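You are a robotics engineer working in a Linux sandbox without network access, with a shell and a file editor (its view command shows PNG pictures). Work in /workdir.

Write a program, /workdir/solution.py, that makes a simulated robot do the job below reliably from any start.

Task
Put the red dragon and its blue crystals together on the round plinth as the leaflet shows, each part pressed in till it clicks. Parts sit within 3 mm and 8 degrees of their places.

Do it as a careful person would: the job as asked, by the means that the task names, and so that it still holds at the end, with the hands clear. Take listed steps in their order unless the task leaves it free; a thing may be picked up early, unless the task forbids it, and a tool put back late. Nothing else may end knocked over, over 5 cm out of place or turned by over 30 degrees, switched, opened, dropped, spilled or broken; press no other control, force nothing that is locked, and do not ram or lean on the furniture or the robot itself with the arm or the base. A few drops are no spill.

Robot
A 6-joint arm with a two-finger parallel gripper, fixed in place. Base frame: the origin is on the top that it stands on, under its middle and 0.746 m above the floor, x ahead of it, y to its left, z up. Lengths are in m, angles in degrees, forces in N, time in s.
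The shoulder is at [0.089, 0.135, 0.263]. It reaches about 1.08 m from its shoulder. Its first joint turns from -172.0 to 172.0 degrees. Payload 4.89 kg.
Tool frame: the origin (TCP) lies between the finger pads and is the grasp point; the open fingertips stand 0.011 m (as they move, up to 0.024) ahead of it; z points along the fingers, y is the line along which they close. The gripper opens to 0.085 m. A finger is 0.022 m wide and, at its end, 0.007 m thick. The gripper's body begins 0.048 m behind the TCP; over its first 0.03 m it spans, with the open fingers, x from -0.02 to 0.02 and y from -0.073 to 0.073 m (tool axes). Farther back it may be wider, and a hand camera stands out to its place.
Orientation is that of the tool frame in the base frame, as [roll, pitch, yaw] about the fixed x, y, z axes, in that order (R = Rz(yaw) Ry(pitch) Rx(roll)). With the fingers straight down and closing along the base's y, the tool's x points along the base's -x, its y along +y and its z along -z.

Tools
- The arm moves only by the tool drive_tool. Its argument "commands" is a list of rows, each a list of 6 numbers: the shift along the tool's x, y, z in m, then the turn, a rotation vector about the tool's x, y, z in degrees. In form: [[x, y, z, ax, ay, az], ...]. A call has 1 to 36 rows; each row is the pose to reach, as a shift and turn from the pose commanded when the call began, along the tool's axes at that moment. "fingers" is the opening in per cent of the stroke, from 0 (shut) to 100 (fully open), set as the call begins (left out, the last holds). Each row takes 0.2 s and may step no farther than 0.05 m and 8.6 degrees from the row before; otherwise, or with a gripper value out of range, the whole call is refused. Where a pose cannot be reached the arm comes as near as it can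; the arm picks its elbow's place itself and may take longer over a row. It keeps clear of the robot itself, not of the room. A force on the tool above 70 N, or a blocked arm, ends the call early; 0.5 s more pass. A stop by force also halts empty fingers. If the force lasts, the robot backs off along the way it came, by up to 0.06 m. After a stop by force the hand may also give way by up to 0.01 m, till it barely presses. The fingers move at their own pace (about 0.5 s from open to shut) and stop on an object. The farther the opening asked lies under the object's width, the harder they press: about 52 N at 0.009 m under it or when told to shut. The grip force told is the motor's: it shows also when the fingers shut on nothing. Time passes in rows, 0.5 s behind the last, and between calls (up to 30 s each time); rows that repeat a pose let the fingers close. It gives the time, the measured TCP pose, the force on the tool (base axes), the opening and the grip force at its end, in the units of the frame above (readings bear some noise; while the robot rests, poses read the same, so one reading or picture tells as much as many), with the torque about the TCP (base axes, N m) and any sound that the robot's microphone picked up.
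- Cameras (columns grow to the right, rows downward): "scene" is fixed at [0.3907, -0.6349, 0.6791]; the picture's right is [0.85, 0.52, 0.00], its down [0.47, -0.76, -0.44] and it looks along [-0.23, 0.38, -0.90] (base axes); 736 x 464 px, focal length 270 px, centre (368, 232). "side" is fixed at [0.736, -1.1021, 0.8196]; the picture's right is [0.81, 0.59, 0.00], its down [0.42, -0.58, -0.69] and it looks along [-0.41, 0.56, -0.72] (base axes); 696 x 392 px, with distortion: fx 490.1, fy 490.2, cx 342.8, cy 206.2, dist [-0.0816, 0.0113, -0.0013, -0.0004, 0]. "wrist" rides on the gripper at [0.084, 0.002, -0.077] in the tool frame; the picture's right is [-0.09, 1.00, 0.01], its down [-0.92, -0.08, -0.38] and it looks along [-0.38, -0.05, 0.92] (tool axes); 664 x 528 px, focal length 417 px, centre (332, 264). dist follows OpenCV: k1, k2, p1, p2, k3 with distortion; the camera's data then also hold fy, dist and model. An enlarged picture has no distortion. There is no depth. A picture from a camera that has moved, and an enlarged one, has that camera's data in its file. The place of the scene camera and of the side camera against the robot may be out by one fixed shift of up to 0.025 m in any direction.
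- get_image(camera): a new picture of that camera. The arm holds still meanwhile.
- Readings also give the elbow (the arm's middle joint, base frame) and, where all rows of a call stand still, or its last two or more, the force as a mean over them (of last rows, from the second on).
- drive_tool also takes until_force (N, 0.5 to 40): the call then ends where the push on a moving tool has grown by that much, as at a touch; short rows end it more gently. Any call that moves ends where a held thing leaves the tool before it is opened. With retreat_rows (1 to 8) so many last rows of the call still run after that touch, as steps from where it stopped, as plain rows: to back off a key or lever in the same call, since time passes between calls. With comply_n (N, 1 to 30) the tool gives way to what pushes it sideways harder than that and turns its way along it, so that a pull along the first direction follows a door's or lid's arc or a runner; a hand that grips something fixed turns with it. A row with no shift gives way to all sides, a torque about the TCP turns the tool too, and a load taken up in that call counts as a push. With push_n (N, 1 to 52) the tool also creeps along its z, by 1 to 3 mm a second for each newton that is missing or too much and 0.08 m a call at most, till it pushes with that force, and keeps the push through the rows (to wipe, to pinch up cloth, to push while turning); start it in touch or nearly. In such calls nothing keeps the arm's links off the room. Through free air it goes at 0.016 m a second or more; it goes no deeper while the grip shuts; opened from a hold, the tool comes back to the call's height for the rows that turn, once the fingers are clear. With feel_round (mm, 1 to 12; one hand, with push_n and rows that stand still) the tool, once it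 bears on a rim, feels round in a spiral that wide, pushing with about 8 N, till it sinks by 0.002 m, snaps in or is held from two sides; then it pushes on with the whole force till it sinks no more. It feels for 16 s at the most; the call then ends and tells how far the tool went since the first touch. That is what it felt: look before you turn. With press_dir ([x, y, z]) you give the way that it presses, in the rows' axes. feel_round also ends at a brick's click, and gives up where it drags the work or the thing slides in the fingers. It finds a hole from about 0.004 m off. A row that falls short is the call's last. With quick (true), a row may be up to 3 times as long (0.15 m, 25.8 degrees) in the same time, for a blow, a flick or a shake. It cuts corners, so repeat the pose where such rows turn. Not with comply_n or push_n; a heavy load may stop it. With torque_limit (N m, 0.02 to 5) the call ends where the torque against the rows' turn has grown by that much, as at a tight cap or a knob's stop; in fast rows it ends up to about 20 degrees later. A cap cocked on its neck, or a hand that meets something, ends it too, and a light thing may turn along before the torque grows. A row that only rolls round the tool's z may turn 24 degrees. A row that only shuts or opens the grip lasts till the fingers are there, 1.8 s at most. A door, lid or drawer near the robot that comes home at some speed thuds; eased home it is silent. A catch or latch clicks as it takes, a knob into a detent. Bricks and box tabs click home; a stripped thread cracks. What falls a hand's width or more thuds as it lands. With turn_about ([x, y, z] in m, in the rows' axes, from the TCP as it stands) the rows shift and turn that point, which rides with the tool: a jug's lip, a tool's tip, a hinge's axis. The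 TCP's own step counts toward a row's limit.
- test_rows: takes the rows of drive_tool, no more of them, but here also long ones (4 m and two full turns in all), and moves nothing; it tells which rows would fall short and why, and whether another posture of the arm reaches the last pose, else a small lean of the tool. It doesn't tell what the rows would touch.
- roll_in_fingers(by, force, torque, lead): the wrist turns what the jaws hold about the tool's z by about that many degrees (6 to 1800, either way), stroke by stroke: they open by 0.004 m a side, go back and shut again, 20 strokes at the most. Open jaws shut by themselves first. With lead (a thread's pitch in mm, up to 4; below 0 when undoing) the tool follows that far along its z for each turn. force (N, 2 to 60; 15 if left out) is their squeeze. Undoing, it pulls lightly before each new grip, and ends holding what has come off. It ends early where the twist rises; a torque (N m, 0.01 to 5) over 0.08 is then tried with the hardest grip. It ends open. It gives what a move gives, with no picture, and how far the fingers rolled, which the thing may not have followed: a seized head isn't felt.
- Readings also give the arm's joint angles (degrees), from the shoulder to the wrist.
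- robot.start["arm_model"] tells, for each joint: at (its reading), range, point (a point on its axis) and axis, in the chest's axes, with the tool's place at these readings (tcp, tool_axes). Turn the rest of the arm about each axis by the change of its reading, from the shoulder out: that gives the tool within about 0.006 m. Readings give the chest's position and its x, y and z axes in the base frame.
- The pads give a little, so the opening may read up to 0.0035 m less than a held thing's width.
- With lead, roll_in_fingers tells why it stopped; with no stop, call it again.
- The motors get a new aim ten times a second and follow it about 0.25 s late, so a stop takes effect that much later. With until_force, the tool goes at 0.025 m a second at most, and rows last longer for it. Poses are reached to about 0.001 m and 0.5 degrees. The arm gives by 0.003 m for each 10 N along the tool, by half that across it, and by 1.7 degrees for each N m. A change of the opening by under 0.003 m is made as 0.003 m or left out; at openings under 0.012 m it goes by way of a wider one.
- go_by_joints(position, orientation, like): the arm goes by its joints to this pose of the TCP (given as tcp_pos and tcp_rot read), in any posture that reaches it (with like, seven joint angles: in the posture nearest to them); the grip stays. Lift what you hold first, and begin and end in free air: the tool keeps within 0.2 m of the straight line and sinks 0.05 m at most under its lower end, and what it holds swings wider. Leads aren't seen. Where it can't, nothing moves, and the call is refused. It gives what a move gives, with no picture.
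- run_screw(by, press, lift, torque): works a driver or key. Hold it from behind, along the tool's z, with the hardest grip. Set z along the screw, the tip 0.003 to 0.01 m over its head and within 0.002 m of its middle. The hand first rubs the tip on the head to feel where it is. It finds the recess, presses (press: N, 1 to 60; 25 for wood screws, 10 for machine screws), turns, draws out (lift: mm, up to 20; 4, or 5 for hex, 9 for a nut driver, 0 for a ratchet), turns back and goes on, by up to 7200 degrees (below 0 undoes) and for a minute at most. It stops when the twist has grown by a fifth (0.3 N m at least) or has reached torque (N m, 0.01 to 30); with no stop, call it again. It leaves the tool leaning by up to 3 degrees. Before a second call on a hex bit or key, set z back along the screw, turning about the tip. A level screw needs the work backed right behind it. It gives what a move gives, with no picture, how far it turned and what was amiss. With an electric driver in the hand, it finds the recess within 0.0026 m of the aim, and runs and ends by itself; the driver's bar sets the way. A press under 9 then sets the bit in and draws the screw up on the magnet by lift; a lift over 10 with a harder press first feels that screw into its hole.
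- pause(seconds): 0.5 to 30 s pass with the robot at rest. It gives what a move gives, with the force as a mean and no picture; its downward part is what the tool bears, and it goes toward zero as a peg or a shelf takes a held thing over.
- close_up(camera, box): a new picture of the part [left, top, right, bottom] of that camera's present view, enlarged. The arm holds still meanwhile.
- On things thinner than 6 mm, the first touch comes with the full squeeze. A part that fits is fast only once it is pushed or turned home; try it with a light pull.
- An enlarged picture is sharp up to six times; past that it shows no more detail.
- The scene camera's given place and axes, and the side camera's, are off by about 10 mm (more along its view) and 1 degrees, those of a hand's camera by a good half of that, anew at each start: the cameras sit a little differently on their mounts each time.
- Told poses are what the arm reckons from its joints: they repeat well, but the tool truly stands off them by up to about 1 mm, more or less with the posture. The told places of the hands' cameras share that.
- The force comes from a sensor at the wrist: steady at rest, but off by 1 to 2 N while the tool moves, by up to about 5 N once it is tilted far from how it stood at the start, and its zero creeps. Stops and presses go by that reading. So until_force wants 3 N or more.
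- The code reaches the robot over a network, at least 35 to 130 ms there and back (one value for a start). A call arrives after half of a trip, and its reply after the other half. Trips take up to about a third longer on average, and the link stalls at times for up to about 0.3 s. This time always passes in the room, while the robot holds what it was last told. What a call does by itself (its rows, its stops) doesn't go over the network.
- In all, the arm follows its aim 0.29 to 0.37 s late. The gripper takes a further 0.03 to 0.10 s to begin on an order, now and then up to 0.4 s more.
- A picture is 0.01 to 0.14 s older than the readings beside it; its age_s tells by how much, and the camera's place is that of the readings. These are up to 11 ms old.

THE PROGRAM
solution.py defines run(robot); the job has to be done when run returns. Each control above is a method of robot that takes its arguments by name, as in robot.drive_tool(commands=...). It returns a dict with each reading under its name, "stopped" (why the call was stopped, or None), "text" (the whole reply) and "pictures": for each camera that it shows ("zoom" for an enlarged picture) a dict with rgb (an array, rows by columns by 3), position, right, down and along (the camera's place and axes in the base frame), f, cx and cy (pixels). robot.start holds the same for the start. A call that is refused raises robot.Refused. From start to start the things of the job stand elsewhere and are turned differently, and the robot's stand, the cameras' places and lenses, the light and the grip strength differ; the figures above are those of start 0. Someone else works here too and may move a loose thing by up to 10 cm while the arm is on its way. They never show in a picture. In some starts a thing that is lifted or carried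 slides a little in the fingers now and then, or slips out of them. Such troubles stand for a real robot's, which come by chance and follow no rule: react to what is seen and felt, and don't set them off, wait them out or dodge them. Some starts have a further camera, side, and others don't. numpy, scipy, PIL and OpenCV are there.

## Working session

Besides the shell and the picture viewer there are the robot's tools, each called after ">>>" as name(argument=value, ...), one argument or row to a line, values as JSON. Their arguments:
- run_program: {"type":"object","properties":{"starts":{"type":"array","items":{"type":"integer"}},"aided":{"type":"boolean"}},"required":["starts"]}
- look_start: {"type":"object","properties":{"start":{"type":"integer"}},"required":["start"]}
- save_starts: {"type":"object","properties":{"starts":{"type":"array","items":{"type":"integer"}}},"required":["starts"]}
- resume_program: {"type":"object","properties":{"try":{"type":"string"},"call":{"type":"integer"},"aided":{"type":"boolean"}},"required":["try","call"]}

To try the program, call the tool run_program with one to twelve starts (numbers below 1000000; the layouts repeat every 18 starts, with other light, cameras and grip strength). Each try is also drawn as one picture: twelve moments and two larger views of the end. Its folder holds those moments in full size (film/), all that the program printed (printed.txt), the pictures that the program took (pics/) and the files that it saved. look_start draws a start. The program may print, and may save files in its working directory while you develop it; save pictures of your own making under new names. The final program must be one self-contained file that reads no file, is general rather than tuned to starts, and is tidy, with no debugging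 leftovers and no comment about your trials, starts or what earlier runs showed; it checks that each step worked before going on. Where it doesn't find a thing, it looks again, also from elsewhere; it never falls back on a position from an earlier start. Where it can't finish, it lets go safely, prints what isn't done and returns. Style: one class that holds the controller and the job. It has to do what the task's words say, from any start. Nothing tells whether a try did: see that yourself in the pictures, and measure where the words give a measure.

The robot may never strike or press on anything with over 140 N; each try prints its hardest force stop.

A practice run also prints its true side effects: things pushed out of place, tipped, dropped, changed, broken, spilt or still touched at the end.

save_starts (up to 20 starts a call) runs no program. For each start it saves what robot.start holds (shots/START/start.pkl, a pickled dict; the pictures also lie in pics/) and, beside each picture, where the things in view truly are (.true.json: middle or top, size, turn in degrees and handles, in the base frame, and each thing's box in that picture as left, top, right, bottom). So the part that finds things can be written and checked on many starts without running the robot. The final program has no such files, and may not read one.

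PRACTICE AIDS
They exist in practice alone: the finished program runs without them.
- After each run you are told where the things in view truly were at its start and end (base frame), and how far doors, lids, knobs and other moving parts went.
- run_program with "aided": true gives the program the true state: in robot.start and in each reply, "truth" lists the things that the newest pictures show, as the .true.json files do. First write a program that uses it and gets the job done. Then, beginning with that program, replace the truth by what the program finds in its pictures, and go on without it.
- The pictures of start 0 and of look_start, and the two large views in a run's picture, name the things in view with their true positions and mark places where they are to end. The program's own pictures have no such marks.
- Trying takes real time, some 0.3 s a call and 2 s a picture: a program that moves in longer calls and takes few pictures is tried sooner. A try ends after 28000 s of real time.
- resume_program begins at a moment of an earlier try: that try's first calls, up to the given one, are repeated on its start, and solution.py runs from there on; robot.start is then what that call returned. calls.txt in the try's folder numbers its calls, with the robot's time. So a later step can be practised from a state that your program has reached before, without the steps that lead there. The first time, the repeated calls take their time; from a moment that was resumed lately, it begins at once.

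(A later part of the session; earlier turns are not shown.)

View /workdir/v/m0.png

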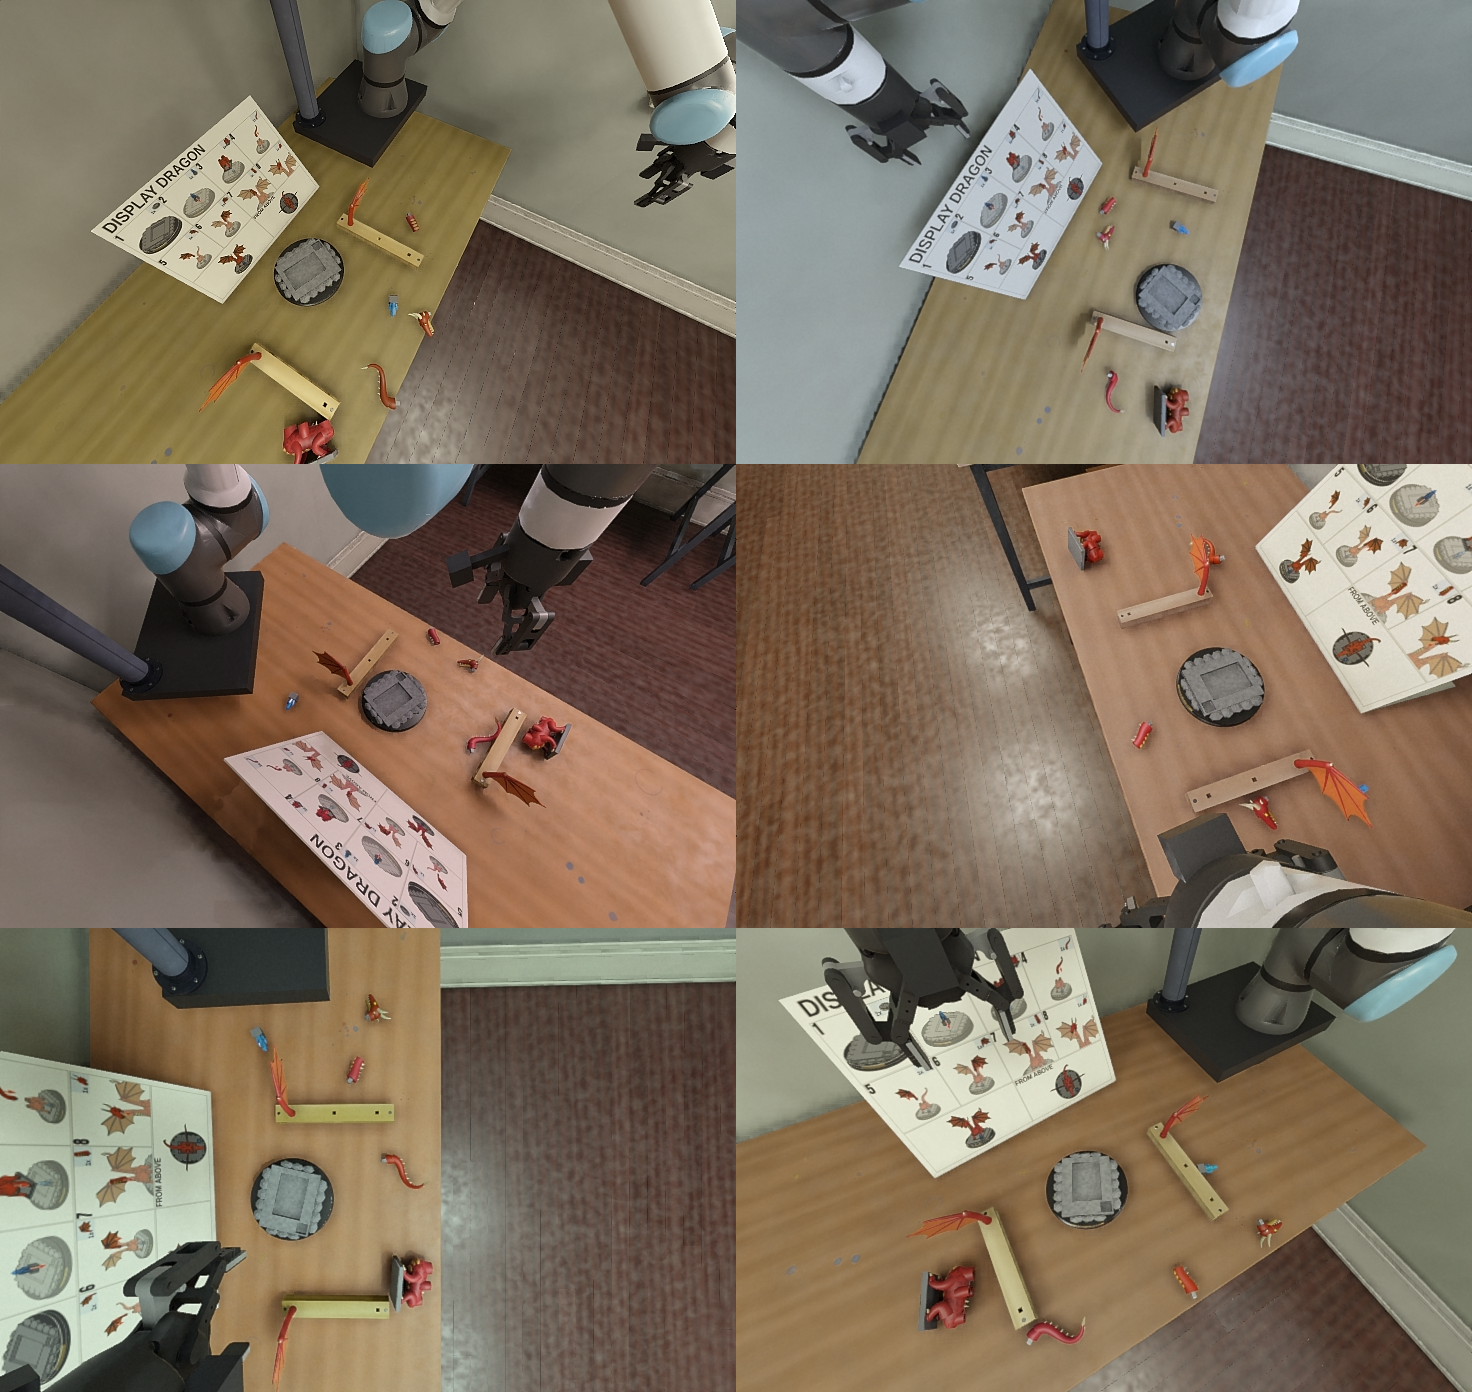

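View /workdir/v/m1.png

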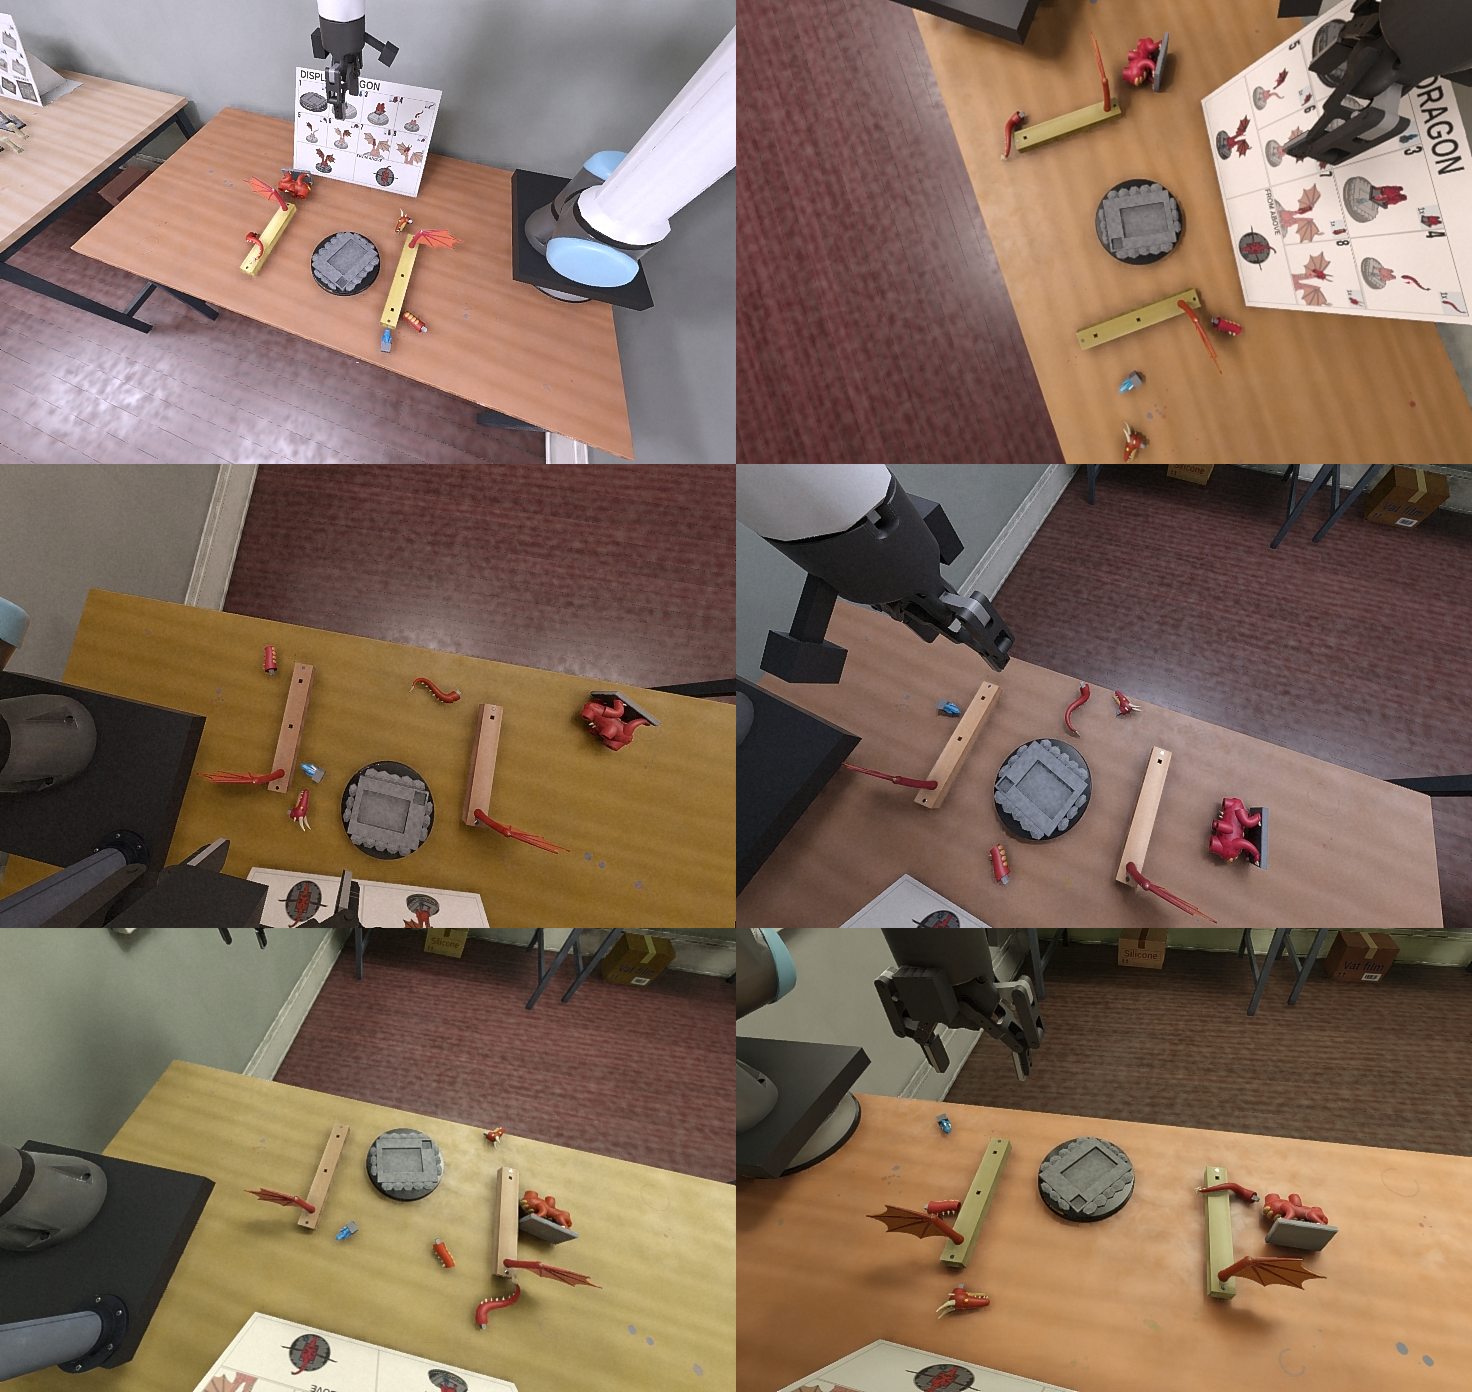

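View /workdir/v/m2.png

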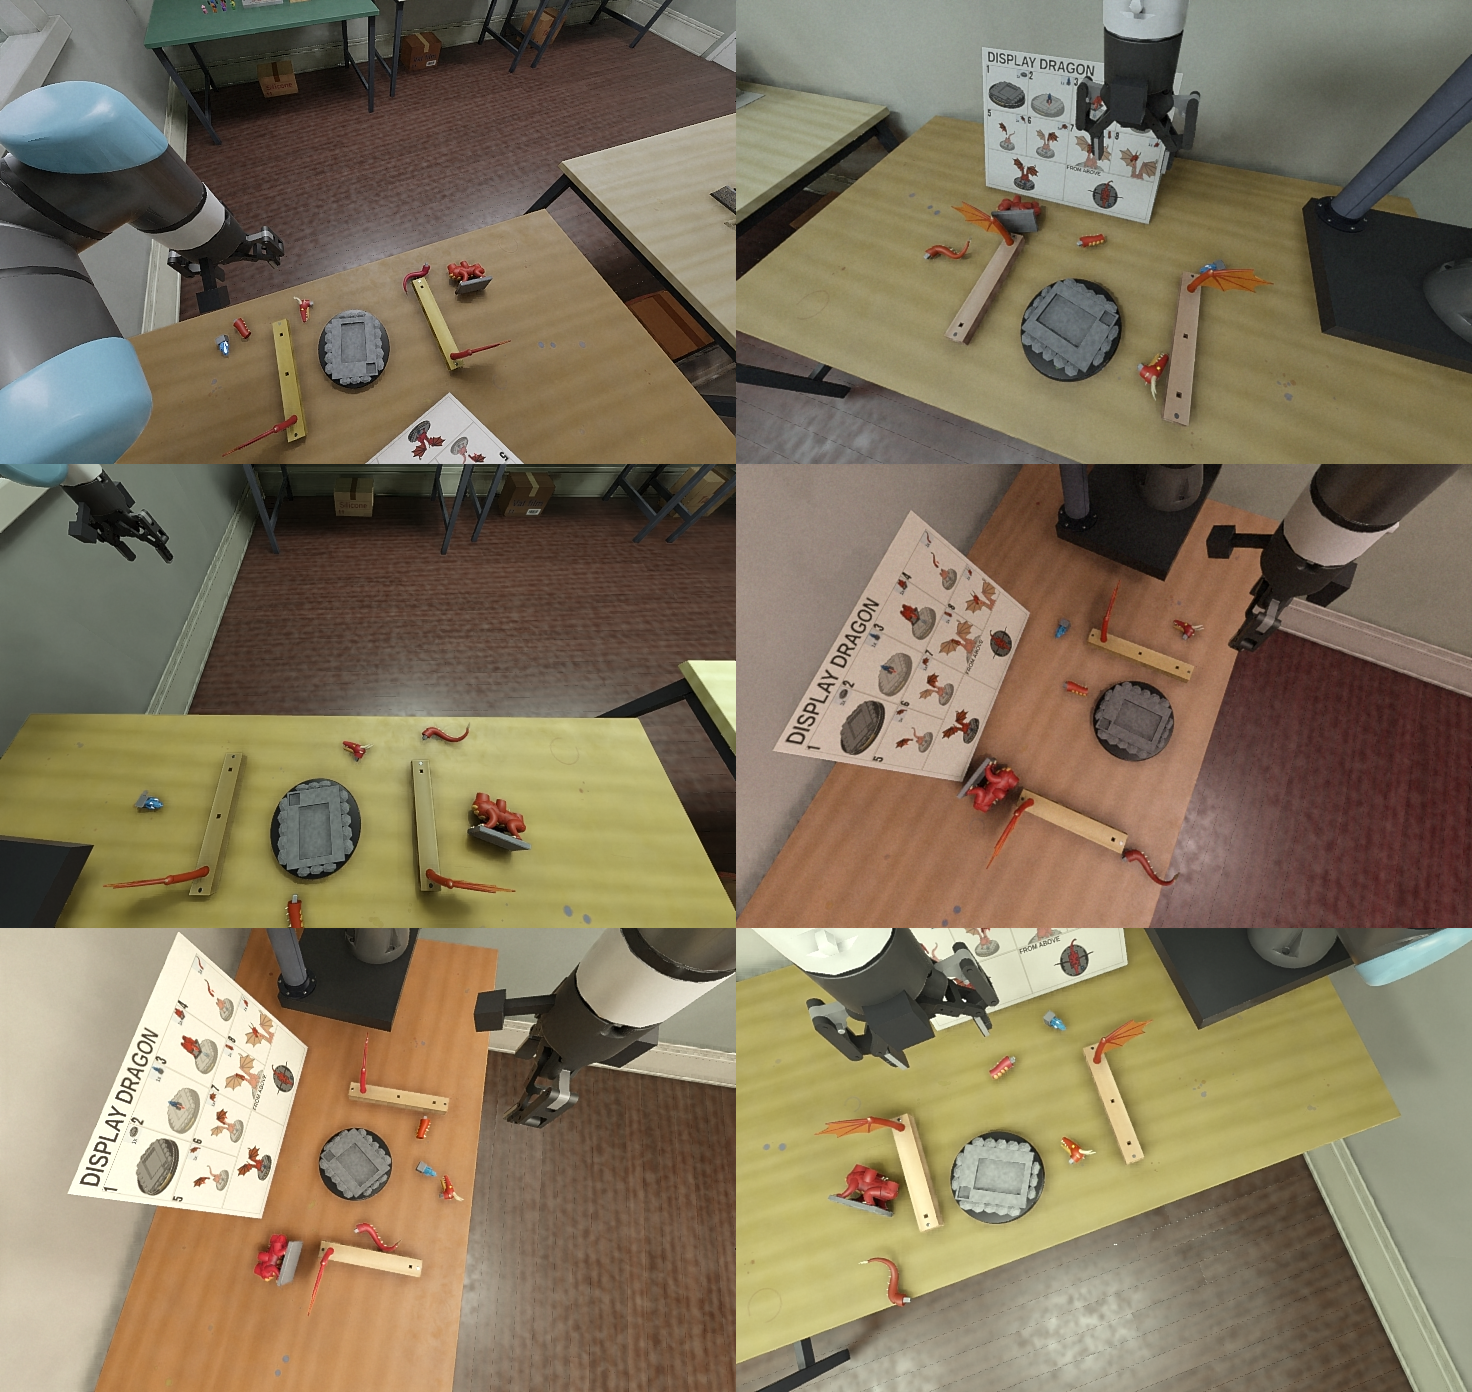

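```bash
cd /workdir && python3 -c "
import json,pickle
for s in range(18):
    d=pickle.load(open(f'shots/{s}/start.pkl','rb'))
    print(s,d['tcp_pos'],d['tcp_rot'],d['joint angles'],list(d['pictures']), d['pictures']['wrist']['f'], d['pictures']['wrist']['rgb'].shape)
    seen={}
    for c in ['scene','side','wrist']:
        for t in json.load(open(f'shots/{s}/pics/000_{c}.true.json'))['things']:
            seen[(t['name'],tuple(t['centre']))]=t
    for k,t in sorted(seen.items()):
        print('   ',{a:b for a,b in t.items() if a!='box'}.values())
"; python3 -c "
import pkgutil
print([m.name for m in pkgutil.iter_modules() if 'site-packages' in str(m.module_finder) or 'dist-packages' in str(m.module_finder)])"
```

```text
0 [0.7491, -0.0095, 0.1553] [-180.0, 0.0, -179.9] [-12.1, 35.7, 0.0, 86.9, 122.6, 90.0, -12.1] ['scene', 'wrist', 'side'] 417.3 (528, 664, 3)
    dict_values(['crystal cluster', [0.377, -0.507, 0.005], [0.022, 0.022, 0.05], 117.0, 89, [-0.006, 0.016]])
    dict_values(['dragon body', [0.361, -0.82, 0.02], [0.059, 0.098, 0.075], 142.0, 98, [-0.014, 0.055]])
    dict_values(['dragon head', [0.459, -0.502, 0.004], [0.025, 0.067, 0.05], 18.0, 74, [-0.022, 0.03]])
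    dict_values(['dragon neck', [0.313, -0.276, 0.004], [0.024, 0.03, 0.056], -128.0, 107, [-0.018, 0.027]])
    dict_values(['dragon plinth', [0.149, -0.537, 0.008], [0.178, 0.178, 0.029], 158.0, 0, [-0.006, 0.023]])
    dict_values(['dragon tail', [0.431, -0.669, 0.016], [0.052, 0.081, 0.086], 95.0, 84, [-0.023, 0.055]])
    dict_values(['dragon wing', [0.171, -0.807, 0.064], [0.119, 0.021, 0.114], 90.0, 2, [0.005, 0.123]])
    dict_values(['dragon wing', [0.171, -0.321, 0.064], [0.119, 0.021, 0.114], 90.0, 2, [0.005, 0.123]])
1 [0.0703, -0.5883, 0.2682] [-179.9, -0.1, -179.9] [-102.2, 15.7, 0.0, 98.7, 114.5, 90.0, -102.2] ['scene', 'wrist', 'side'] 383.1 (528, 664, 3)
    dict_values(['crystal cluster', [0.411, -0.247, 0.01], [0.02, 0.02, 0.045], -155.0, 89, [0.0, 0.02]])
    dict_values(['dragon body', [0.728, -0.514, 0.024], [0.053, 0.089, 0.068], 51.0, 99, [-0.008, 0.055]])
    dict_values(['dragon head', [0.319, -0.413, 0.009], [0.022, 0.061, 0.046], 69.0, 99, [-0.011, 0.029]])
    dict_values(['dragon neck', [0.257, -0.37, 0.009], [0.022, 0.027, 0.051], 52.0, 95, [-0.005, 0.024]])
    dict_values(['dragon plinth', [0.529, -0.373, 0.013], [0.161, 0.161, 0.026], 104.0, 0, [0.0, 0.026]])
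    dict_values(['dragon tail', [0.633, -0.599, 0.012], [0.047, 0.073, 0.078], 13.0, 126, [-0.035, 0.059]])
    dict_values(['dragon wing', [0.212, -0.208, 0.063], [0.108, 0.019, 0.103], 129.0, 2, [0.01, 0.117]])
    dict_values(['dragon wing', [0.509, -0.579, 0.063], [0.108, 0.019, 0.103], 129.0, 2, [0.01, 0.117]])
    dict_values(['leaflet', [0.162, -0.536, 0.128], [0.404, 0.185, 0.255], 118.0, 0, [0.0, 0.255]])
2 [0.5986, -0.2405, 0.3277] [-179.9, 0.0, -180.0] [-37.2, 13.2, 0.0, 92.7, 105.9, 90.0, -37.2] ['scene', 'wrist', 'side'] 480.7 (528, 664, 3)
    dict_values(['crystal cluster', [0.224, -0.217, 0.008], [0.02, 0.02, 0.047], 63.0, 89, [-0.002, 0.019]])
    dict_values(['dragon body', [0.825, -0.343, 0.023], [0.055, 0.092, 0.07], 138.0, 99, [-0.01, 0.055]])
    dict_values(['dragon head', [0.695, -0.135, 0.008], [0.023, 0.062, 0.047], -140.0, 74, [-0.015, 0.031]])
    dict_values(['dragon neck', [0.613, -0.041, 0.008], [0.022, 0.028, 0.053], -131.0, 95, [-0.006, 0.023]])
    dict_values(['dragon plinth', [0.483, -0.227, 0.012], [0.165, 0.165, 0.027], 123.0, 0, [-0.002, 0.026]])
    dict_values(['dragon tail', [0.683, -0.334, 0.019], [0.049, 0.075, 0.08], -10.0, 89, [-0.012, 0.05]])
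    dict_values(['dragon wing', [0.336, -0.15, 0.064], [0.111, 0.019, 0.106], 140.0, 2, [0.009, 0.118]])
    dict_values(['dragon wing', [0.702, -0.458, 0.064], [0.111, 0.02, 0.106], 140.0, 2, [0.009, 0.118]])
    dict_values(['leaflet', [0.383, -0.505, 0.128], [0.411, 0.188, 0.26], 136.0, 0, [-0.002, 0.258]])
3 [0.3411, 0.4607, 0.2487] [-179.9, -0.1, -179.9] [44.2, 10.9, 0.0, 108.0, 118.8, 90.0, 44.1] ['scene', 'wrist', 'side'] 467.2 (528, 664, 3)
    dict_values(['crystal cluster', [0.299, 0.109, 0.002], [0.02, 0.02, 0.046], 96.0, 89, [-0.008, 0.012]])
    dict_values(['dragon body', [0.975, 0.329, 0.017], [0.054, 0.09, 0.069], -89.0, 99, [-0.015, 0.049]])
    dict_values(['dragon head', [0.329, 0.268, 0.002], [0.023, 0.061, 0.046], -116.0, 76, [-0.02, 0.024]])
    dict_values(['dragon neck', [0.522, 0.393, 0.002], [0.022, 0.028, 0.052], 72.0, 95, [-0.012, 0.016]])
    dict_values(['dragon plinth', [0.553, 0.218, 0.006], [0.163, 0.163, 0.027], 179.0, 0, [-0.008, 0.019]])
    dict_values(['dragon tail', [0.864, 0.075, 0.005], [0.048, 0.074, 0.078], 41.0, 126, [-0.042, 0.052]])
    dict_values(['dragon wing', [0.326, 0.179, 0.057], [0.109, 0.019, 0.104], 176.0, 2, [0.003, 0.111]])
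    dict_values(['dragon wing', [0.801, 0.149, 0.057], [0.109, 0.019, 0.104], 176.0, 2, [0.003, 0.111]])
4 [0.0782, -0.6262, 0.2749] [180.0, 0.0, 179.9] [-100.7, 20.3, 0.0, 91.4, 111.7, 90.0, -100.6] ['scene', 'wrist', 'side'] 465.8 (528, 664, 3)
    dict_values(['crystal cluster', [0.001, -0.25, 0.007], [0.02, 0.02, 0.046], 114.0, 89, [-0.004, 0.017]])
    dict_values(['dragon body', [0.28, -0.731, 0.021], [0.054, 0.091, 0.07], -9.0, 99, [-0.011, 0.053]])
    dict_values(['dragon head', [0.228, -0.196, 0.006], [0.023, 0.062, 0.047], 161.0, 74, [-0.017, 0.029]])
    dict_values(['dragon neck', [0.185, -0.319, 0.006], [0.022, 0.028, 0.052], 11.0, 95, [-0.008, 0.021]])
    dict_values(['dragon plinth', [0.051, -0.566, 0.01], [0.165, 0.165, 0.027], -15.0, 0, [-0.003, 0.024]])
    dict_values(['dragon tail', [0.277, -0.516, 0.017], [0.048, 0.075, 0.079], -99.0, 84, [-0.018, 0.053]])
    dict_values(['dragon wing', [0.045, -0.827, 0.062], [0.11, 0.019, 0.105], 88.0, 2, [0.007, 0.116]])
    dict_values(['dragon wing', [0.06, -0.349, 0.062], [0.11, 0.019, 0.105], 88.0, 2, [0.007, 0.116]])
    dict_values(['leaflet', [-0.209, -0.563, 0.135], [0.437, 0.2, 0.276], 90.0, 0, [-0.003, 0.273]])
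5 [0.0934, -0.6398, 0.3031] [180.0, -0.1, -180.0] [-98.9, 21.0, 0.0, 86.0, 107.0, 90.1, -98.8] ['scene', 'wrist', 'side'] 430.8 (528, 664, 3)
    dict_values(['crystal cluster', [0.283, -0.328, 0.006], [0.02, 0.02, 0.045], -108.0, 89, [-0.004, 0.016]])
    dict_values(['dragon body', [0.257, -0.838, 0.02], [0.053, 0.089, 0.068], 70.0, 99, [-0.012, 0.052]])
    dict_values(['dragon head', [0.436, -0.308, 0.005], [0.022, 0.061, 0.046], 42.0, 99, [-0.014, 0.025]])
    dict_values(['dragon neck', [0.43, -0.496, 0.006], [0.022, 0.027, 0.051], -114.0, 92, [-0.008, 0.02]])
    dict_values(['dragon plinth', [0.196, -0.56, 0.009], [0.161, 0.161, 0.026], 63.0, 0, [-0.004, 0.023]])
    dict_values(['dragon tail', [0.382, -0.713, 0.016], [0.047, 0.073, 0.078], 8.0, 84, [-0.019, 0.051]])
    dict_values(['dragon wing', [0.166, -0.794, 0.06], [0.108, 0.019, 0.103], 89.0, 2, [0.006, 0.113]])
    dict_values(['dragon wing', [0.177, -0.319, 0.06], [0.108, 0.019, 0.103], 89.0, 2, [0.007, 0.113]])
    dict_values(['leaflet', [-0.1, -0.598, 0.139], [0.453, 0.208, 0.286], 95.0, 0, [-0.004, 0.282]])
6 [0.5923, -0.031, 0.3386] [180.0, 0.0, 180.0] [-17.9, 5.2, 0.0, 100.4, 105.7, 90.0, -17.9] ['scene', 'wrist', 'side'] 384.4 (528, 664, 3)
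    dict_values(['crystal cluster', [0.402, 0.325, 0.009], [0.022, 0.022, 0.052], 96.0, 89, [-0.002, 0.021]])
    dict_values(['dragon body', [0.786, -0.042, 0.026], [0.061, 0.102, 0.078], 94.0, 99, [-0.011, 0.062]])
    dict_values(['dragon head', [0.434, -0.003, 0.009], [0.026, 0.069, 0.052], 28.0, 99, [-0.014, 0.032]])
    dict_values(['dragon neck', [0.345, 0.27, 0.009], [0.025, 0.031, 0.058], -117.0, 107, [-0.014, 0.033]])
    dict_values(['dragon plinth', [0.552, 0.163, 0.013], [0.184, 0.184, 0.03], 155.0, 0, [-0.002, 0.029]])
    dict_values(['dragon tail', [0.804, 0.194, 0.021], [0.054, 0.084, 0.089], 128.0, 68, [-0.036, 0.078]])
    dict_values(['dragon wing', [0.339, 0.077, 0.071], [0.124, 0.022, 0.118], 177.0, 2, [0.01, 0.132]])
    dict_values(['dragon wing', [0.828, 0.049, 0.071], [0.124, 0.022, 0.118], 177.0, 2, [0.01, 0.132]])
    dict_values(['leaflet', [0.62, -0.216, 0.131], [0.421, 0.193, 0.266], 179.0, 0, [-0.002, 0.264]])
7 [0.5413, -0.2902, 0.247] [180.0, 0.0, -180.0] [-44.9, 13.8, 0.0, 104.7, 118.5, 90.0, -44.9] ['scene', 'wrist', 'side'] 386.3 (528, 664, 3)
    dict_values(['crystal cluster', [0.516, -0.704, 0.001], [0.02, 0.02, 0.045], 57.0, 89, [-0.009, 0.011]])
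    dict_values(['dragon body', [0.35, -0.136, 0.015], [0.053, 0.089, 0.068], -176.0, 99, [-0.016, 0.047]])
    dict_values(['dragon head', [0.554, -0.802, 0.001], [0.022, 0.061, 0.046], -132.0, 99, [-0.019, 0.021]])
    dict_values(['dragon neck', [0.646, -0.549, 0.001], [0.022, 0.027, 0.051], 68.0, 92, [-0.012, 0.015]])
    dict_values(['dragon plinth', [0.437, -0.423, 0.005], [0.161, 0.161, 0.026], -61.0, 0, [-0.008, 0.018]])
    dict_values(['dragon tail', [0.157, -0.35, 0.001], [0.047, 0.073, 0.078], -26.0, 116, [-0.055, 0.057]])
    dict_values(['dragon wing', [0.284, -0.207, 0.055], [0.108, 0.019, 0.103], -50.0, 2, [0.002, 0.108]])
    dict_values(['dragon wing', [0.587, -0.573, 0.055], [0.108, 0.019, 0.103], -50.0, 2, [0.002, 0.108]])
    dict_values(['leaflet', [0.652, -0.286, 0.116], [0.395, 0.181, 0.25], -60.0, 0, [-0.008, 0.241]])
8 [0.0949, -0.4613, 0.3216] [-179.9, 0.0, -180.0] [-102.5, -4.0, 0.0, 112.3, 108.4, 90.0, -102.5] ['scene', 'wrist', 'side'] 403.6 (528, 664, 3)
    dict_values(['crystal cluster', [0.087, -0.407, 0.002], [0.022, 0.022, 0.051], -106.0, 89, [-0.009, 0.014]])
    dict_values(['dragon body', [0.312, -0.941, 0.018], [0.06, 0.1, 0.077], 151.0, 99, [-0.017, 0.054]])
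    dict_values(['dragon head', [0.014, -0.404, 0.002], [0.025, 0.068, 0.051], 56.0, 74, [-0.023, 0.027]])
    dict_values(['dragon neck', [0.28, -0.269, 0.002], [0.025, 0.031, 0.058], -105.0, 95, [-0.014, 0.018]])
    dict_values(['dragon plinth', [0.05, -0.568, 0.006], [0.181, 0.181, 0.03], 0.0, 0, [-0.009, 0.021]])
    dict_values(['dragon tail', [0.291, -0.608, 0.014], [0.053, 0.083, 0.087], 30.0, 84, [-0.025, 0.054]])
    dict_values(['dragon wing', [0.068, -0.298, 0.063], [0.122, 0.021, 0.116], 92.0, 2, [0.003, 0.123]])
    dict_values(['dragon wing', [0.086, -0.786, 0.063], [0.122, 0.021, 0.116], 92.0, 2, [0.003, 0.123]])
    dict_values(['leaflet', [-0.19, -0.567, 0.129], [0.437, 0.2, 0.276], 97.0, 0, [-0.009, 0.267]])
9 [0.3114, -0.4424, 0.2783] [-180.0, -0.1, 179.9] [-75.6, 4.9, 0.0, 110.2, 115.0, 90.0, -75.6] ['scene', 'wrist', 'side'] 455.7 (528, 664, 3)
    dict_values(['crystal cluster', [0.263, -0.28, 0.005], [0.022, 0.022, 0.051], 91.0, 89, [-0.006, 0.016]])
    dict_values(['dragon body', [0.276, -0.877, 0.021], [0.06, 0.101, 0.077], 97.0, 99, [-0.015, 0.057]])
    dict_values(['dragon head', [0.421, -0.61, 0.005], [0.025, 0.069, 0.052], 107.0, 74, [-0.02, 0.03]])
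    dict_values(['dragon neck', [0.063, -0.527, 0.005], [0.025, 0.031, 0.058], -74.0, 95, [-0.011, 0.021]])
    dict_values(['dragon plinth', [0.205, -0.533, 0.009], [0.182, 0.182, 0.03], 166.0, 0, [-0.006, 0.024]])
    dict_values(['dragon tail', [0.371, -0.533, 0.008], [0.054, 0.083, 0.088], -127.0, 129, [-0.043, 0.059]])
    dict_values(['dragon wing', [0.12, -0.297, 0.066], [0.122, 0.021, 0.117], 94.0, 2, [0.006, 0.126]])
    dict_values(['dragon wing', [0.152, -0.784, 0.066], [0.122, 0.021, 0.117], 94.0, 2, [0.006, 0.126]])
10 [0.7357, -0.0655, 0.156] [-180.0, 0.1, 180.0] [-16.9, 34.4, 0.0, 89.0, 123.5, 90.0, -16.9] ['scene', 'wrist', 'side'] 482.9 (528, 664, 3)
    dict_values(['crystal cluster', [0.118, -0.464, 0.004], [0.021, 0.021, 0.048], -43.0, 89, [-0.007, 0.014]])
    dict_values(['dragon body', [0.229, -0.843, 0.019], [0.056, 0.095, 0.073], -16.0, 99, [-0.015, 0.052]])
    dict_values(['dragon head', [0.403, -0.755, 0.003], [0.024, 0.065, 0.049], 16.0, 74, [-0.021, 0.028]])
    dict_values(['dragon neck', [0.12, -0.654, 0.003], [0.023, 0.029, 0.054], 164.0, 95, [-0.012, 0.019]])
    dict_values(['dragon plinth', [0.29, -0.556, 0.007], [0.171, 0.171, 0.028], 13.0, 0, [-0.007, 0.021]])
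    dict_values(['dragon tail', [0.059, -0.751, 0.015], [0.05, 0.078, 0.083], -96.0, 84, [-0.022, 0.052]])
    dict_values(['dragon wing', [0.12, -0.819, 0.061], [0.115, 0.02, 0.11], 87.0, 2, [0.004, 0.117]])
    dict_values(['dragon wing', [0.146, -0.338, 0.061], [0.115, 0.02, 0.11], 87.0, 2, [0.004, 0.118]])
11 [0.0809, 0.469, 0.2557] [180.0, 0.0, 179.9] [70.8, 0.9, 0.0, 118.1, 119.1, 90.0, 70.9] ['scene', 'wrist', 'side'] 409.0 (528, 664, 3)
    dict_values(['crystal cluster', [-0.036, 0.286, 0.001], [0.02, 0.02, 0.046], -141.0, 89, [-0.009, 0.011]])
    dict_values(['dragon body', [0.087, 0.898, 0.015], [0.054, 0.091, 0.07], 176.0, 99, [-0.017, 0.048]])
    dict_values(['dragon head', [0.265, 0.439, 0.001], [0.023, 0.062, 0.047], 153.0, 74, [-0.022, 0.024]])
    dict_values(['dragon neck', [0.132, 0.348, 0.001], [0.022, 0.028, 0.052], 48.0, 95, [-0.014, 0.015]])
    dict_values(['dragon plinth', [0.043, 0.568, 0.004], [0.165, 0.165, 0.027], 51.0, 0, [-0.009, 0.018]])
    dict_values(['dragon tail', [0.047, 0.8, 0.003], [0.048, 0.075, 0.079], -26.0, 120, [-0.055, 0.061]])
    dict_values(['dragon wing', [0.189, 0.354, 0.056], [0.11, 0.019, 0.105], -91.0, 2, [0.002, 0.11]])
    dict_values(['dragon wing', [0.194, 0.832, 0.056], [0.11, 0.019, 0.105], -91.0, 2, [0.001, 0.11]])
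    dict_values(['leaflet', [0.447, 0.559, 0.133], [0.45, 0.207, 0.284], -95.0, 0, [-0.009, 0.275]])
12 [0.4404, -0.3489, 0.2783] [180.0, 0.0, -180.0] [-57.6, 5.9, 0.0, 109.1, 115.0, 90.0, -57.6] ['scene', 'wrist', 'side'] 458.0 (528, 664, 3)
    dict_values(['crystal cluster', [0.383, -0.18, 0.008], [0.021, 0.021, 0.05], 17.0, 89, [-0.003, 0.019]])
    dict_values(['dragon body', [0.391, -0.836, 0.024], [0.058, 0.098, 0.075], -5.0, 99, [-0.011, 0.059]])
    dict_values(['dragon head', [0.421, -0.383, 0.008], [0.025, 0.067, 0.05], -131.0, 74, [-0.017, 0.033]])
    dict_values(['dragon neck', [0.417, -0.222, 0.008], [0.024, 0.03, 0.056], -37.0, 92, [-0.007, 0.023]])
    dict_values(['dragon plinth', [0.299, -0.49, 0.012], [0.177, 0.177, 0.029], -100.0, 0, [-0.003, 0.027]])
    dict_values(['dragon tail', [0.419, -0.7, 0.011], [0.052, 0.081, 0.086], 163.0, 129, [-0.039, 0.06]])
    dict_values(['dragon wing', [0.187, -0.281, 0.067], [0.119, 0.021, 0.114], 93.0, 2, [0.009, 0.126]])
    dict_values(['dragon wing', [0.216, -0.765, 0.067], [0.119, 0.021, 0.114], 93.0, 2, [0.009, 0.126]])
13 [0.0699, -0.555, 0.2652] [180.0, 0.0, -180.0] [-103.0, 11.7, 0.0, 104.3, 116.0, 90.0, -102.9] ['scene', 'wrist', 'side'] 454.3 (528, 664, 3)
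    dict_values(['crystal cluster', [0.045, -0.373, 0.008], [0.022, 0.022, 0.051], 121.0, 89, [-0.004, 0.019]])
    dict_values(['dragon body', [0.035, -0.814, 0.024], [0.06, 0.101, 0.077], -161.0, 99, [-0.012, 0.059]])
    dict_values(['dragon head', [0.266, -0.446, 0.007], [0.025, 0.069, 0.052], -151.0, 74, [-0.018, 0.033]])
    dict_values(['dragon neck', [0.052, -0.633, 0.008], [0.025, 0.031, 0.058], -123.0, 92, [-0.008, 0.023]])
    dict_values(['dragon plinth', [0.237, -0.605, 0.012], [0.182, 0.182, 0.03], 166.0, 0, [-0.003, 0.027]])
    dict_values(['dragon tail', [0.162, -0.91, 0.019], [0.053, 0.083, 0.088], 53.0, 84, [-0.02, 0.059]])
    dict_values(['dragon wing', [0.107, -0.356, 0.068], [0.122, 0.021, 0.116], 91.0, 2, [0.008, 0.129]])
    dict_values(['dragon wing', [0.115, -0.844, 0.068], [0.122, 0.021, 0.116], 91.0, 2, [0.008, 0.129]])
    dict_values(['leaflet', [-0.137, -0.736, 0.133], [0.432, 0.198, 0.273], 90.0, 0, [-0.003, 0.269]])
14 [0.7255, -0.0927, 0.1551] [-180.0, 0.0, -180.0] [-19.4, 33.4, 0.0, 90.8, 124.2, 90.0, -19.4] ['scene', 'wrist', 'side'] 447.4 (528, 664, 3)
    dict_values(['crystal cluster', [0.216, -0.229, 0.006], [0.02, 0.02, 0.047], 83.0, 89, [-0.004, 0.016]])
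    dict_values(['dragon body', [0.243, -0.883, 0.021], [0.055, 0.093, 0.071], -17.0, 99, [-0.012, 0.053]])
    dict_values(['dragon head', [0.356, -0.609, 0.006], [0.023, 0.063, 0.047], 123.0, 74, [-0.018, 0.029]])
    dict_values(['dragon neck', [0.076, -0.541, 0.006], [0.023, 0.028, 0.053], -95.0, 92, [-0.008, 0.02]])
    dict_values(['dragon plinth', [0.207, -0.551, 0.01], [0.167, 0.167, 0.028], 103.0, 0, [-0.004, 0.023]])
    dict_values(['dragon tail', [0.407, -0.798, 0.017], [0.049, 0.076, 0.081], -143.0, 84, [-0.019, 0.053]])
    dict_values(['dragon wing', [0.116, -0.329, 0.062], [0.112, 0.02, 0.107], 94.0, 2, [0.007, 0.117]])
    dict_values(['dragon wing', [0.153, -0.808, 0.062], [0.112, 0.02, 0.107], 94.0, 2, [0.006, 0.117]])
15 [0.3019, -0.3666, 0.2724] [180.0, 0.0, -180.0] [-74.4, -4.6, 0.0, 120.7, 116.2, 90.0, -74.3] ['scene', 'wrist', 'side'] 435.6 (528, 664, 3)
    dict_values(['crystal cluster', [-0.022, -0.395, 0.003], [0.021, 0.021, 0.05], 86.0, 89, [-0.008, 0.014]])
    dict_values(['dragon body', [0.02, -0.767, 0.019], [0.058, 0.098, 0.075], -11.0, 99, [-0.016, 0.054]])
    dict_values(['dragon head', [0.238, -0.26, 0.003], [0.025, 0.067, 0.05], -139.0, 74, [-0.022, 0.028]])
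    dict_values(['dragon neck', [0.073, -0.507, 0.003], [0.024, 0.03, 0.056], -116.0, 95, [-0.013, 0.019]])
    dict_values(['dragon plinth', [0.22, -0.514, 0.007], [0.177, 0.177, 0.029], -90.0, 0, [-0.007, 0.022]])
    dict_values(['dragon tail', [0.366, -0.757, 0.015], [0.052, 0.081, 0.085], -57.0, 84, [-0.024, 0.053]])
    dict_values(['dragon wing', [0.076, -0.326, 0.062], [0.119, 0.021, 0.113], 94.0, 2, [0.004, 0.121]])
    dict_values(['dragon wing', [0.107, -0.811, 0.062], [0.119, 0.021, 0.113], 94.0, 2, [0.004, 0.121]])
16 [0.3575, -0.429, 0.3148] [-180.0, 0.0, -180.0] [-70.1, 4.7, 0.0, 104.7, 109.4, 90.0, -70.1] ['scene', 'wrist', 'side'] 449.4 (528, 664, 3)
    dict_values(['crystal cluster', [0.315, -0.499, 0.001], [0.021, 0.021, 0.049], 166.0, 89, [-0.01, 0.011]])
    dict_values(['dragon body', [0.044, -0.772, 0.016], [0.057, 0.096, 0.074], 180.0, 99, [-0.018, 0.05]])
    dict_values(['dragon head', [0.372, -0.528, 0.0], [0.024, 0.066, 0.049], 169.0, 74, [-0.024, 0.025]])
    dict_values(['dragon neck', [0.283, -0.398, 0.001], [0.024, 0.029, 0.055], 18.0, 92, [-0.014, 0.015]])
    dict_values(['dragon plinth', [0.149, -0.526, 0.004], [0.174, 0.174, 0.029], -124.0, 0, [-0.01, 0.019]])
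    dict_values(['dragon tail', [0.24, -0.67, 0.012], [0.051, 0.079, 0.084], -69.0, 84, [-0.026, 0.05]])
    dict_values(['dragon wing', [0.113, -0.299, 0.059], [0.117, 0.02, 0.111], 95.0, 2, [0.001, 0.116]])
    dict_values(['dragon wing', [0.152, -0.781, 0.059], [0.117, 0.021, 0.111], 95.0, 2, [0.001, 0.116]])
17 [0.1466, -0.5851, 0.3091] [-180.0, 0.0, 180.0] [-94.7, 14.2, 0.0, 94.2, 108.4, 90.0, -94.7] ['scene', 'wrist', 'side'] 463.8 (528, 664, 3)
    dict_values(['crystal cluster', [-0.003, -0.433, 0.005], [0.021, 0.021, 0.048], -150.0, 89, [-0.005, 0.016]])
    dict_values(['dragon body', [0.166, -0.859, 0.02], [0.056, 0.094, 0.072], 140.0, 99, [-0.013, 0.053]])
    dict_values(['dragon head', [0.244, -0.501, 0.005], [0.024, 0.064, 0.048], -104.0, 74, [-0.019, 0.029]])
    dict_values(['dragon neck', [0.039, -0.561, 0.005], [0.023, 0.029, 0.054], -130.0, 95, [-0.01, 0.02]])
    dict_values(['dragon plinth', [0.234, -0.648, 0.009], [0.17, 0.17, 0.028], -31.0, 0, [-0.005, 0.023]])
    dict_values(['dragon tail', [0.326, -0.887, 0.016], [0.05, 0.077, 0.082], 131.0, 84, [-0.021, 0.053]])
    dict_values(['dragon wing', [0.075, -0.823, 0.062], [0.114, 0.02, 0.109], 86.0, 2, [0.006, 0.118]])
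    dict_values(['dragon wing', [0.11, -0.343, 0.062], [0.114, 0.02, 0.109], 86.0, 2, [0.006, 0.118]])
    dict_values(['leaflet', [-0.169, -0.446, 0.123], [0.405, 0.186, 0.256], 87.0, 0, [-0.005, 0.251]])
['OpenGL', 'PIL', 'absl', 'etils', 'fsspec', 'glfw', 'importlib_resources', 'mujoco', 'numpy', 'scipy', 'typing_extensions', 'zipp']
```

```bash
cd /workdir && cat > solution.py <<'EOF'
import numpy as np, pickle
from scipy.spatial.transform import Rotation as Rot
def run(robot):
    s=robot.start
    print(s.keys())
    print(s.get('truth'))
    print([a for a in dir(robot) if not a.startswith('_')])
    r=robot.close_up(camera='side',box=[100,20,310,230]); print(r['text']); print({k:(v if k!='rgb' else v.shape) for k,v in r['pictures']['zoom'].items()})
    r=robot.go_by_joints(position=[0.25,-0.54,0.3],orientation=[180,0,0]); print(r['text'])
    r=robot.get_image(camera='wrist'); print(r['text']); print(r.keys())
    r=robot.drive_tool(commands=[[0,0,0,0,-5*i,0] for i in range(1,7)]); print(r['text']); print(r.keys(), r['pictures'].keys())
    r=robot.get_image(camera='wrist'); print(r['text']); print(r.get('truth'))
    for b in [[0,0,332,264],[332,0,664,264],[0,264,332,528],[332,264,664,528]]:
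        r=robot.close_up(camera='wrist',box=b);print({k:(v if k!='rgb' else v.shape) for k,v in r['pictures']['zoom'].items()})
EOF
```

```text
(no output)
```

>>> run_program(
  starts=[0],
  aided=true,
)

```text
start 0: the program ran to its end; ended at 6 s after 9 calls; force stops 0; side effects: none; picture: runs/002_start0/film.png
truly, at the start (base frame, m): dragon plinth middle [0.149, -0.537, 0.008], turned 158.0 degrees; crystal cluster middle [0.377, -0.507, 0.005], turned 117.0 degrees; dragon body middle [0.361, -0.82, 0.02], turned 142.0 degrees; dragon tail middle [0.431, -0.669, 0.016], turned 95.0 degrees; dragon wing middle [0.171, -0.807, 0.064], turned 90.0 degrees; dragon wing middle [0.171, -0.321, 0.064], turned 90.0 degrees; dragon neck middle [0.313, -0.276, 0.004], turned -128.0 degrees; dragon head middle [0.459, -0.502, 0.004], turned 18.0 degrees
truly, at the end (base frame, m): dragon plinth middle [0.149, -0.537, 0.008], turned 158.0 degrees; crystal cluster middle [0.377, -0.507, 0.005], turned 117.0 degrees; dragon body middle [0.361, -0.82, 0.02], turned 142.0 degrees; dragon tail middle [0.431, -0.669, 0.016], turned 95.0 degrees; dragon wing middle [0.171, -0.807, 0.064], turned 90.0 degrees; dragon wing middle [0.171, -0.321, 0.064], turned 90.0 degrees; dragon neck middle [0.313, -0.276, 0.004], turned -128.0 degrees; dragon head middle [0.459, -0.502, 0.004], turned 18.0 degrees; leaflet middle [-0.076, -0.509, 0.122], turned 89.0 degrees
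, 'gripper_force', 'joint angles', 'elbow', "joints allow a turn about the tool's z of", 'chest position', 'chest axes', 'truth', 'pictures']) dict_keys([])
taken
[{'name': 'dragon plinth', 'centre': [0.149, -0.537, 0.008], 'size': [0.178, 0.178, 0.029], 'yaw': 158.0, 'tilt': 0, 'foot_top_z': [-0.006, 0.023]}, {'name': 'crystal cluster', 'centre': [0.377, -0.507, 0.005], 'size': [0.022, 0.022, 0.05], 'yaw': 117.0, 'tilt': 89, 'foot_top_z': [-0.006, 0.016]}, {'name': 'dragon body', 'centre': [0.361, -0.82, 0.02], 'size': [0.059, 0.098, 0.075], 'yaw': 142.0, 'tilt': 98, 'foot_top_z': [-0.014, 0.055]}, {'name': 'dragon tail', 'centre': [0.431, -0.669, 0.016], 'size': [0.052, 0.081, 0.086], 'yaw': 95.0, 'tilt': 84, 'foot_top_z': [-0.023, 0.055]}, {'name': 'dragon wing', 'centre': [0.171, -0.807, 0.064], 'size': [0.119, 0.021, 0.114], 'yaw': 90.0, 'tilt': 2, 'foot_top_z': [0.005, 0.123]}, {'name': 'dragon wing', 'centre': [0.171, -0.321, 0.064], 'size': [0.119, 0.021, 0.114], 'yaw': 90.0, 'tilt': 2, 'foot_top_z': [0.005, 0.123]}, {'name': 'dragon neck', 'centre': [0.313, -0.276, 0.004], 'size': [0.024, 0.03, 0.056], 'yaw': -128.0, 'tilt': 107, 'foot_top_z': [-0.018, 0.027]}, {'name': 'dragon head', 'centre': [0.459, -0.502, 0.004], 'size': [0.025, 0.067, 0.05], 'yaw': 18.0, 'tilt': 74, 'foot_top_z': [-0.022, 0.03]}, {'name': 'leaflet', 'centre': [-0.076, -0.509, 0.122], 'size': [0.405, 0.186, 0.256], 'yaw': 89.0, 'tilt': 0, 'foot_top_z': [-0.006, 0.25]}]
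{'position': array([ 0.3621, -0.5407,  0.3245]), 'right': array([-0.0884, -0.9954,  0.0391]), 'down': array([-0.6051,  0.0849,  0.7916]), 'along': array([-0.7912,  0.0463, -0.6098]), 'f': 834.5, 'cx': 664.0, 'cy': 528.0, 'age_s': 0.037, 'rgb': (528, 664, 3)}
{'position': array([ 0.3621, -0.5407,  0.3245]), 'right': array([-0.0883, -0.9954,  0.0391]), 'down': array([-0.6051,  0.0848,  0.7916]), 'along': array([-0.7912,  0.0462, -0.6097]), 'f': 834.5, 'cx': 0.0, 'cy': 528.0, 'age_s': 0.04, 'rgb': (528, 664, 3)}
{'position': array([ 0.3621, -0.5407,  0.3245]), 'right': array([-0.0882, -0.9954,  0.0391]), 'down': array([-0.6052,  0.0848,  0.7916]), 'along': array([-0.7912,  0.0462, -0.6098]), 'f': 834.5, 'cx': 664.0, 'cy': 0.0, 'age_s': 0.02, 'rgb': (528, 664, 3)}
{'position': array([ 0.3621, -0.5407,  0.3245]), 'right': array([-0.0882, -0.9954,  0.0391]), 'down': array([-0.6052,  0.0847,  0.7916]), 'along': array([-0.7911,  0.0461, -0.6099]), 'f': 834.5, 'cx': 0.0, 'cy': 0.0, 'age_s': 0.043, 'rgb': (528, 664, 3)}
```

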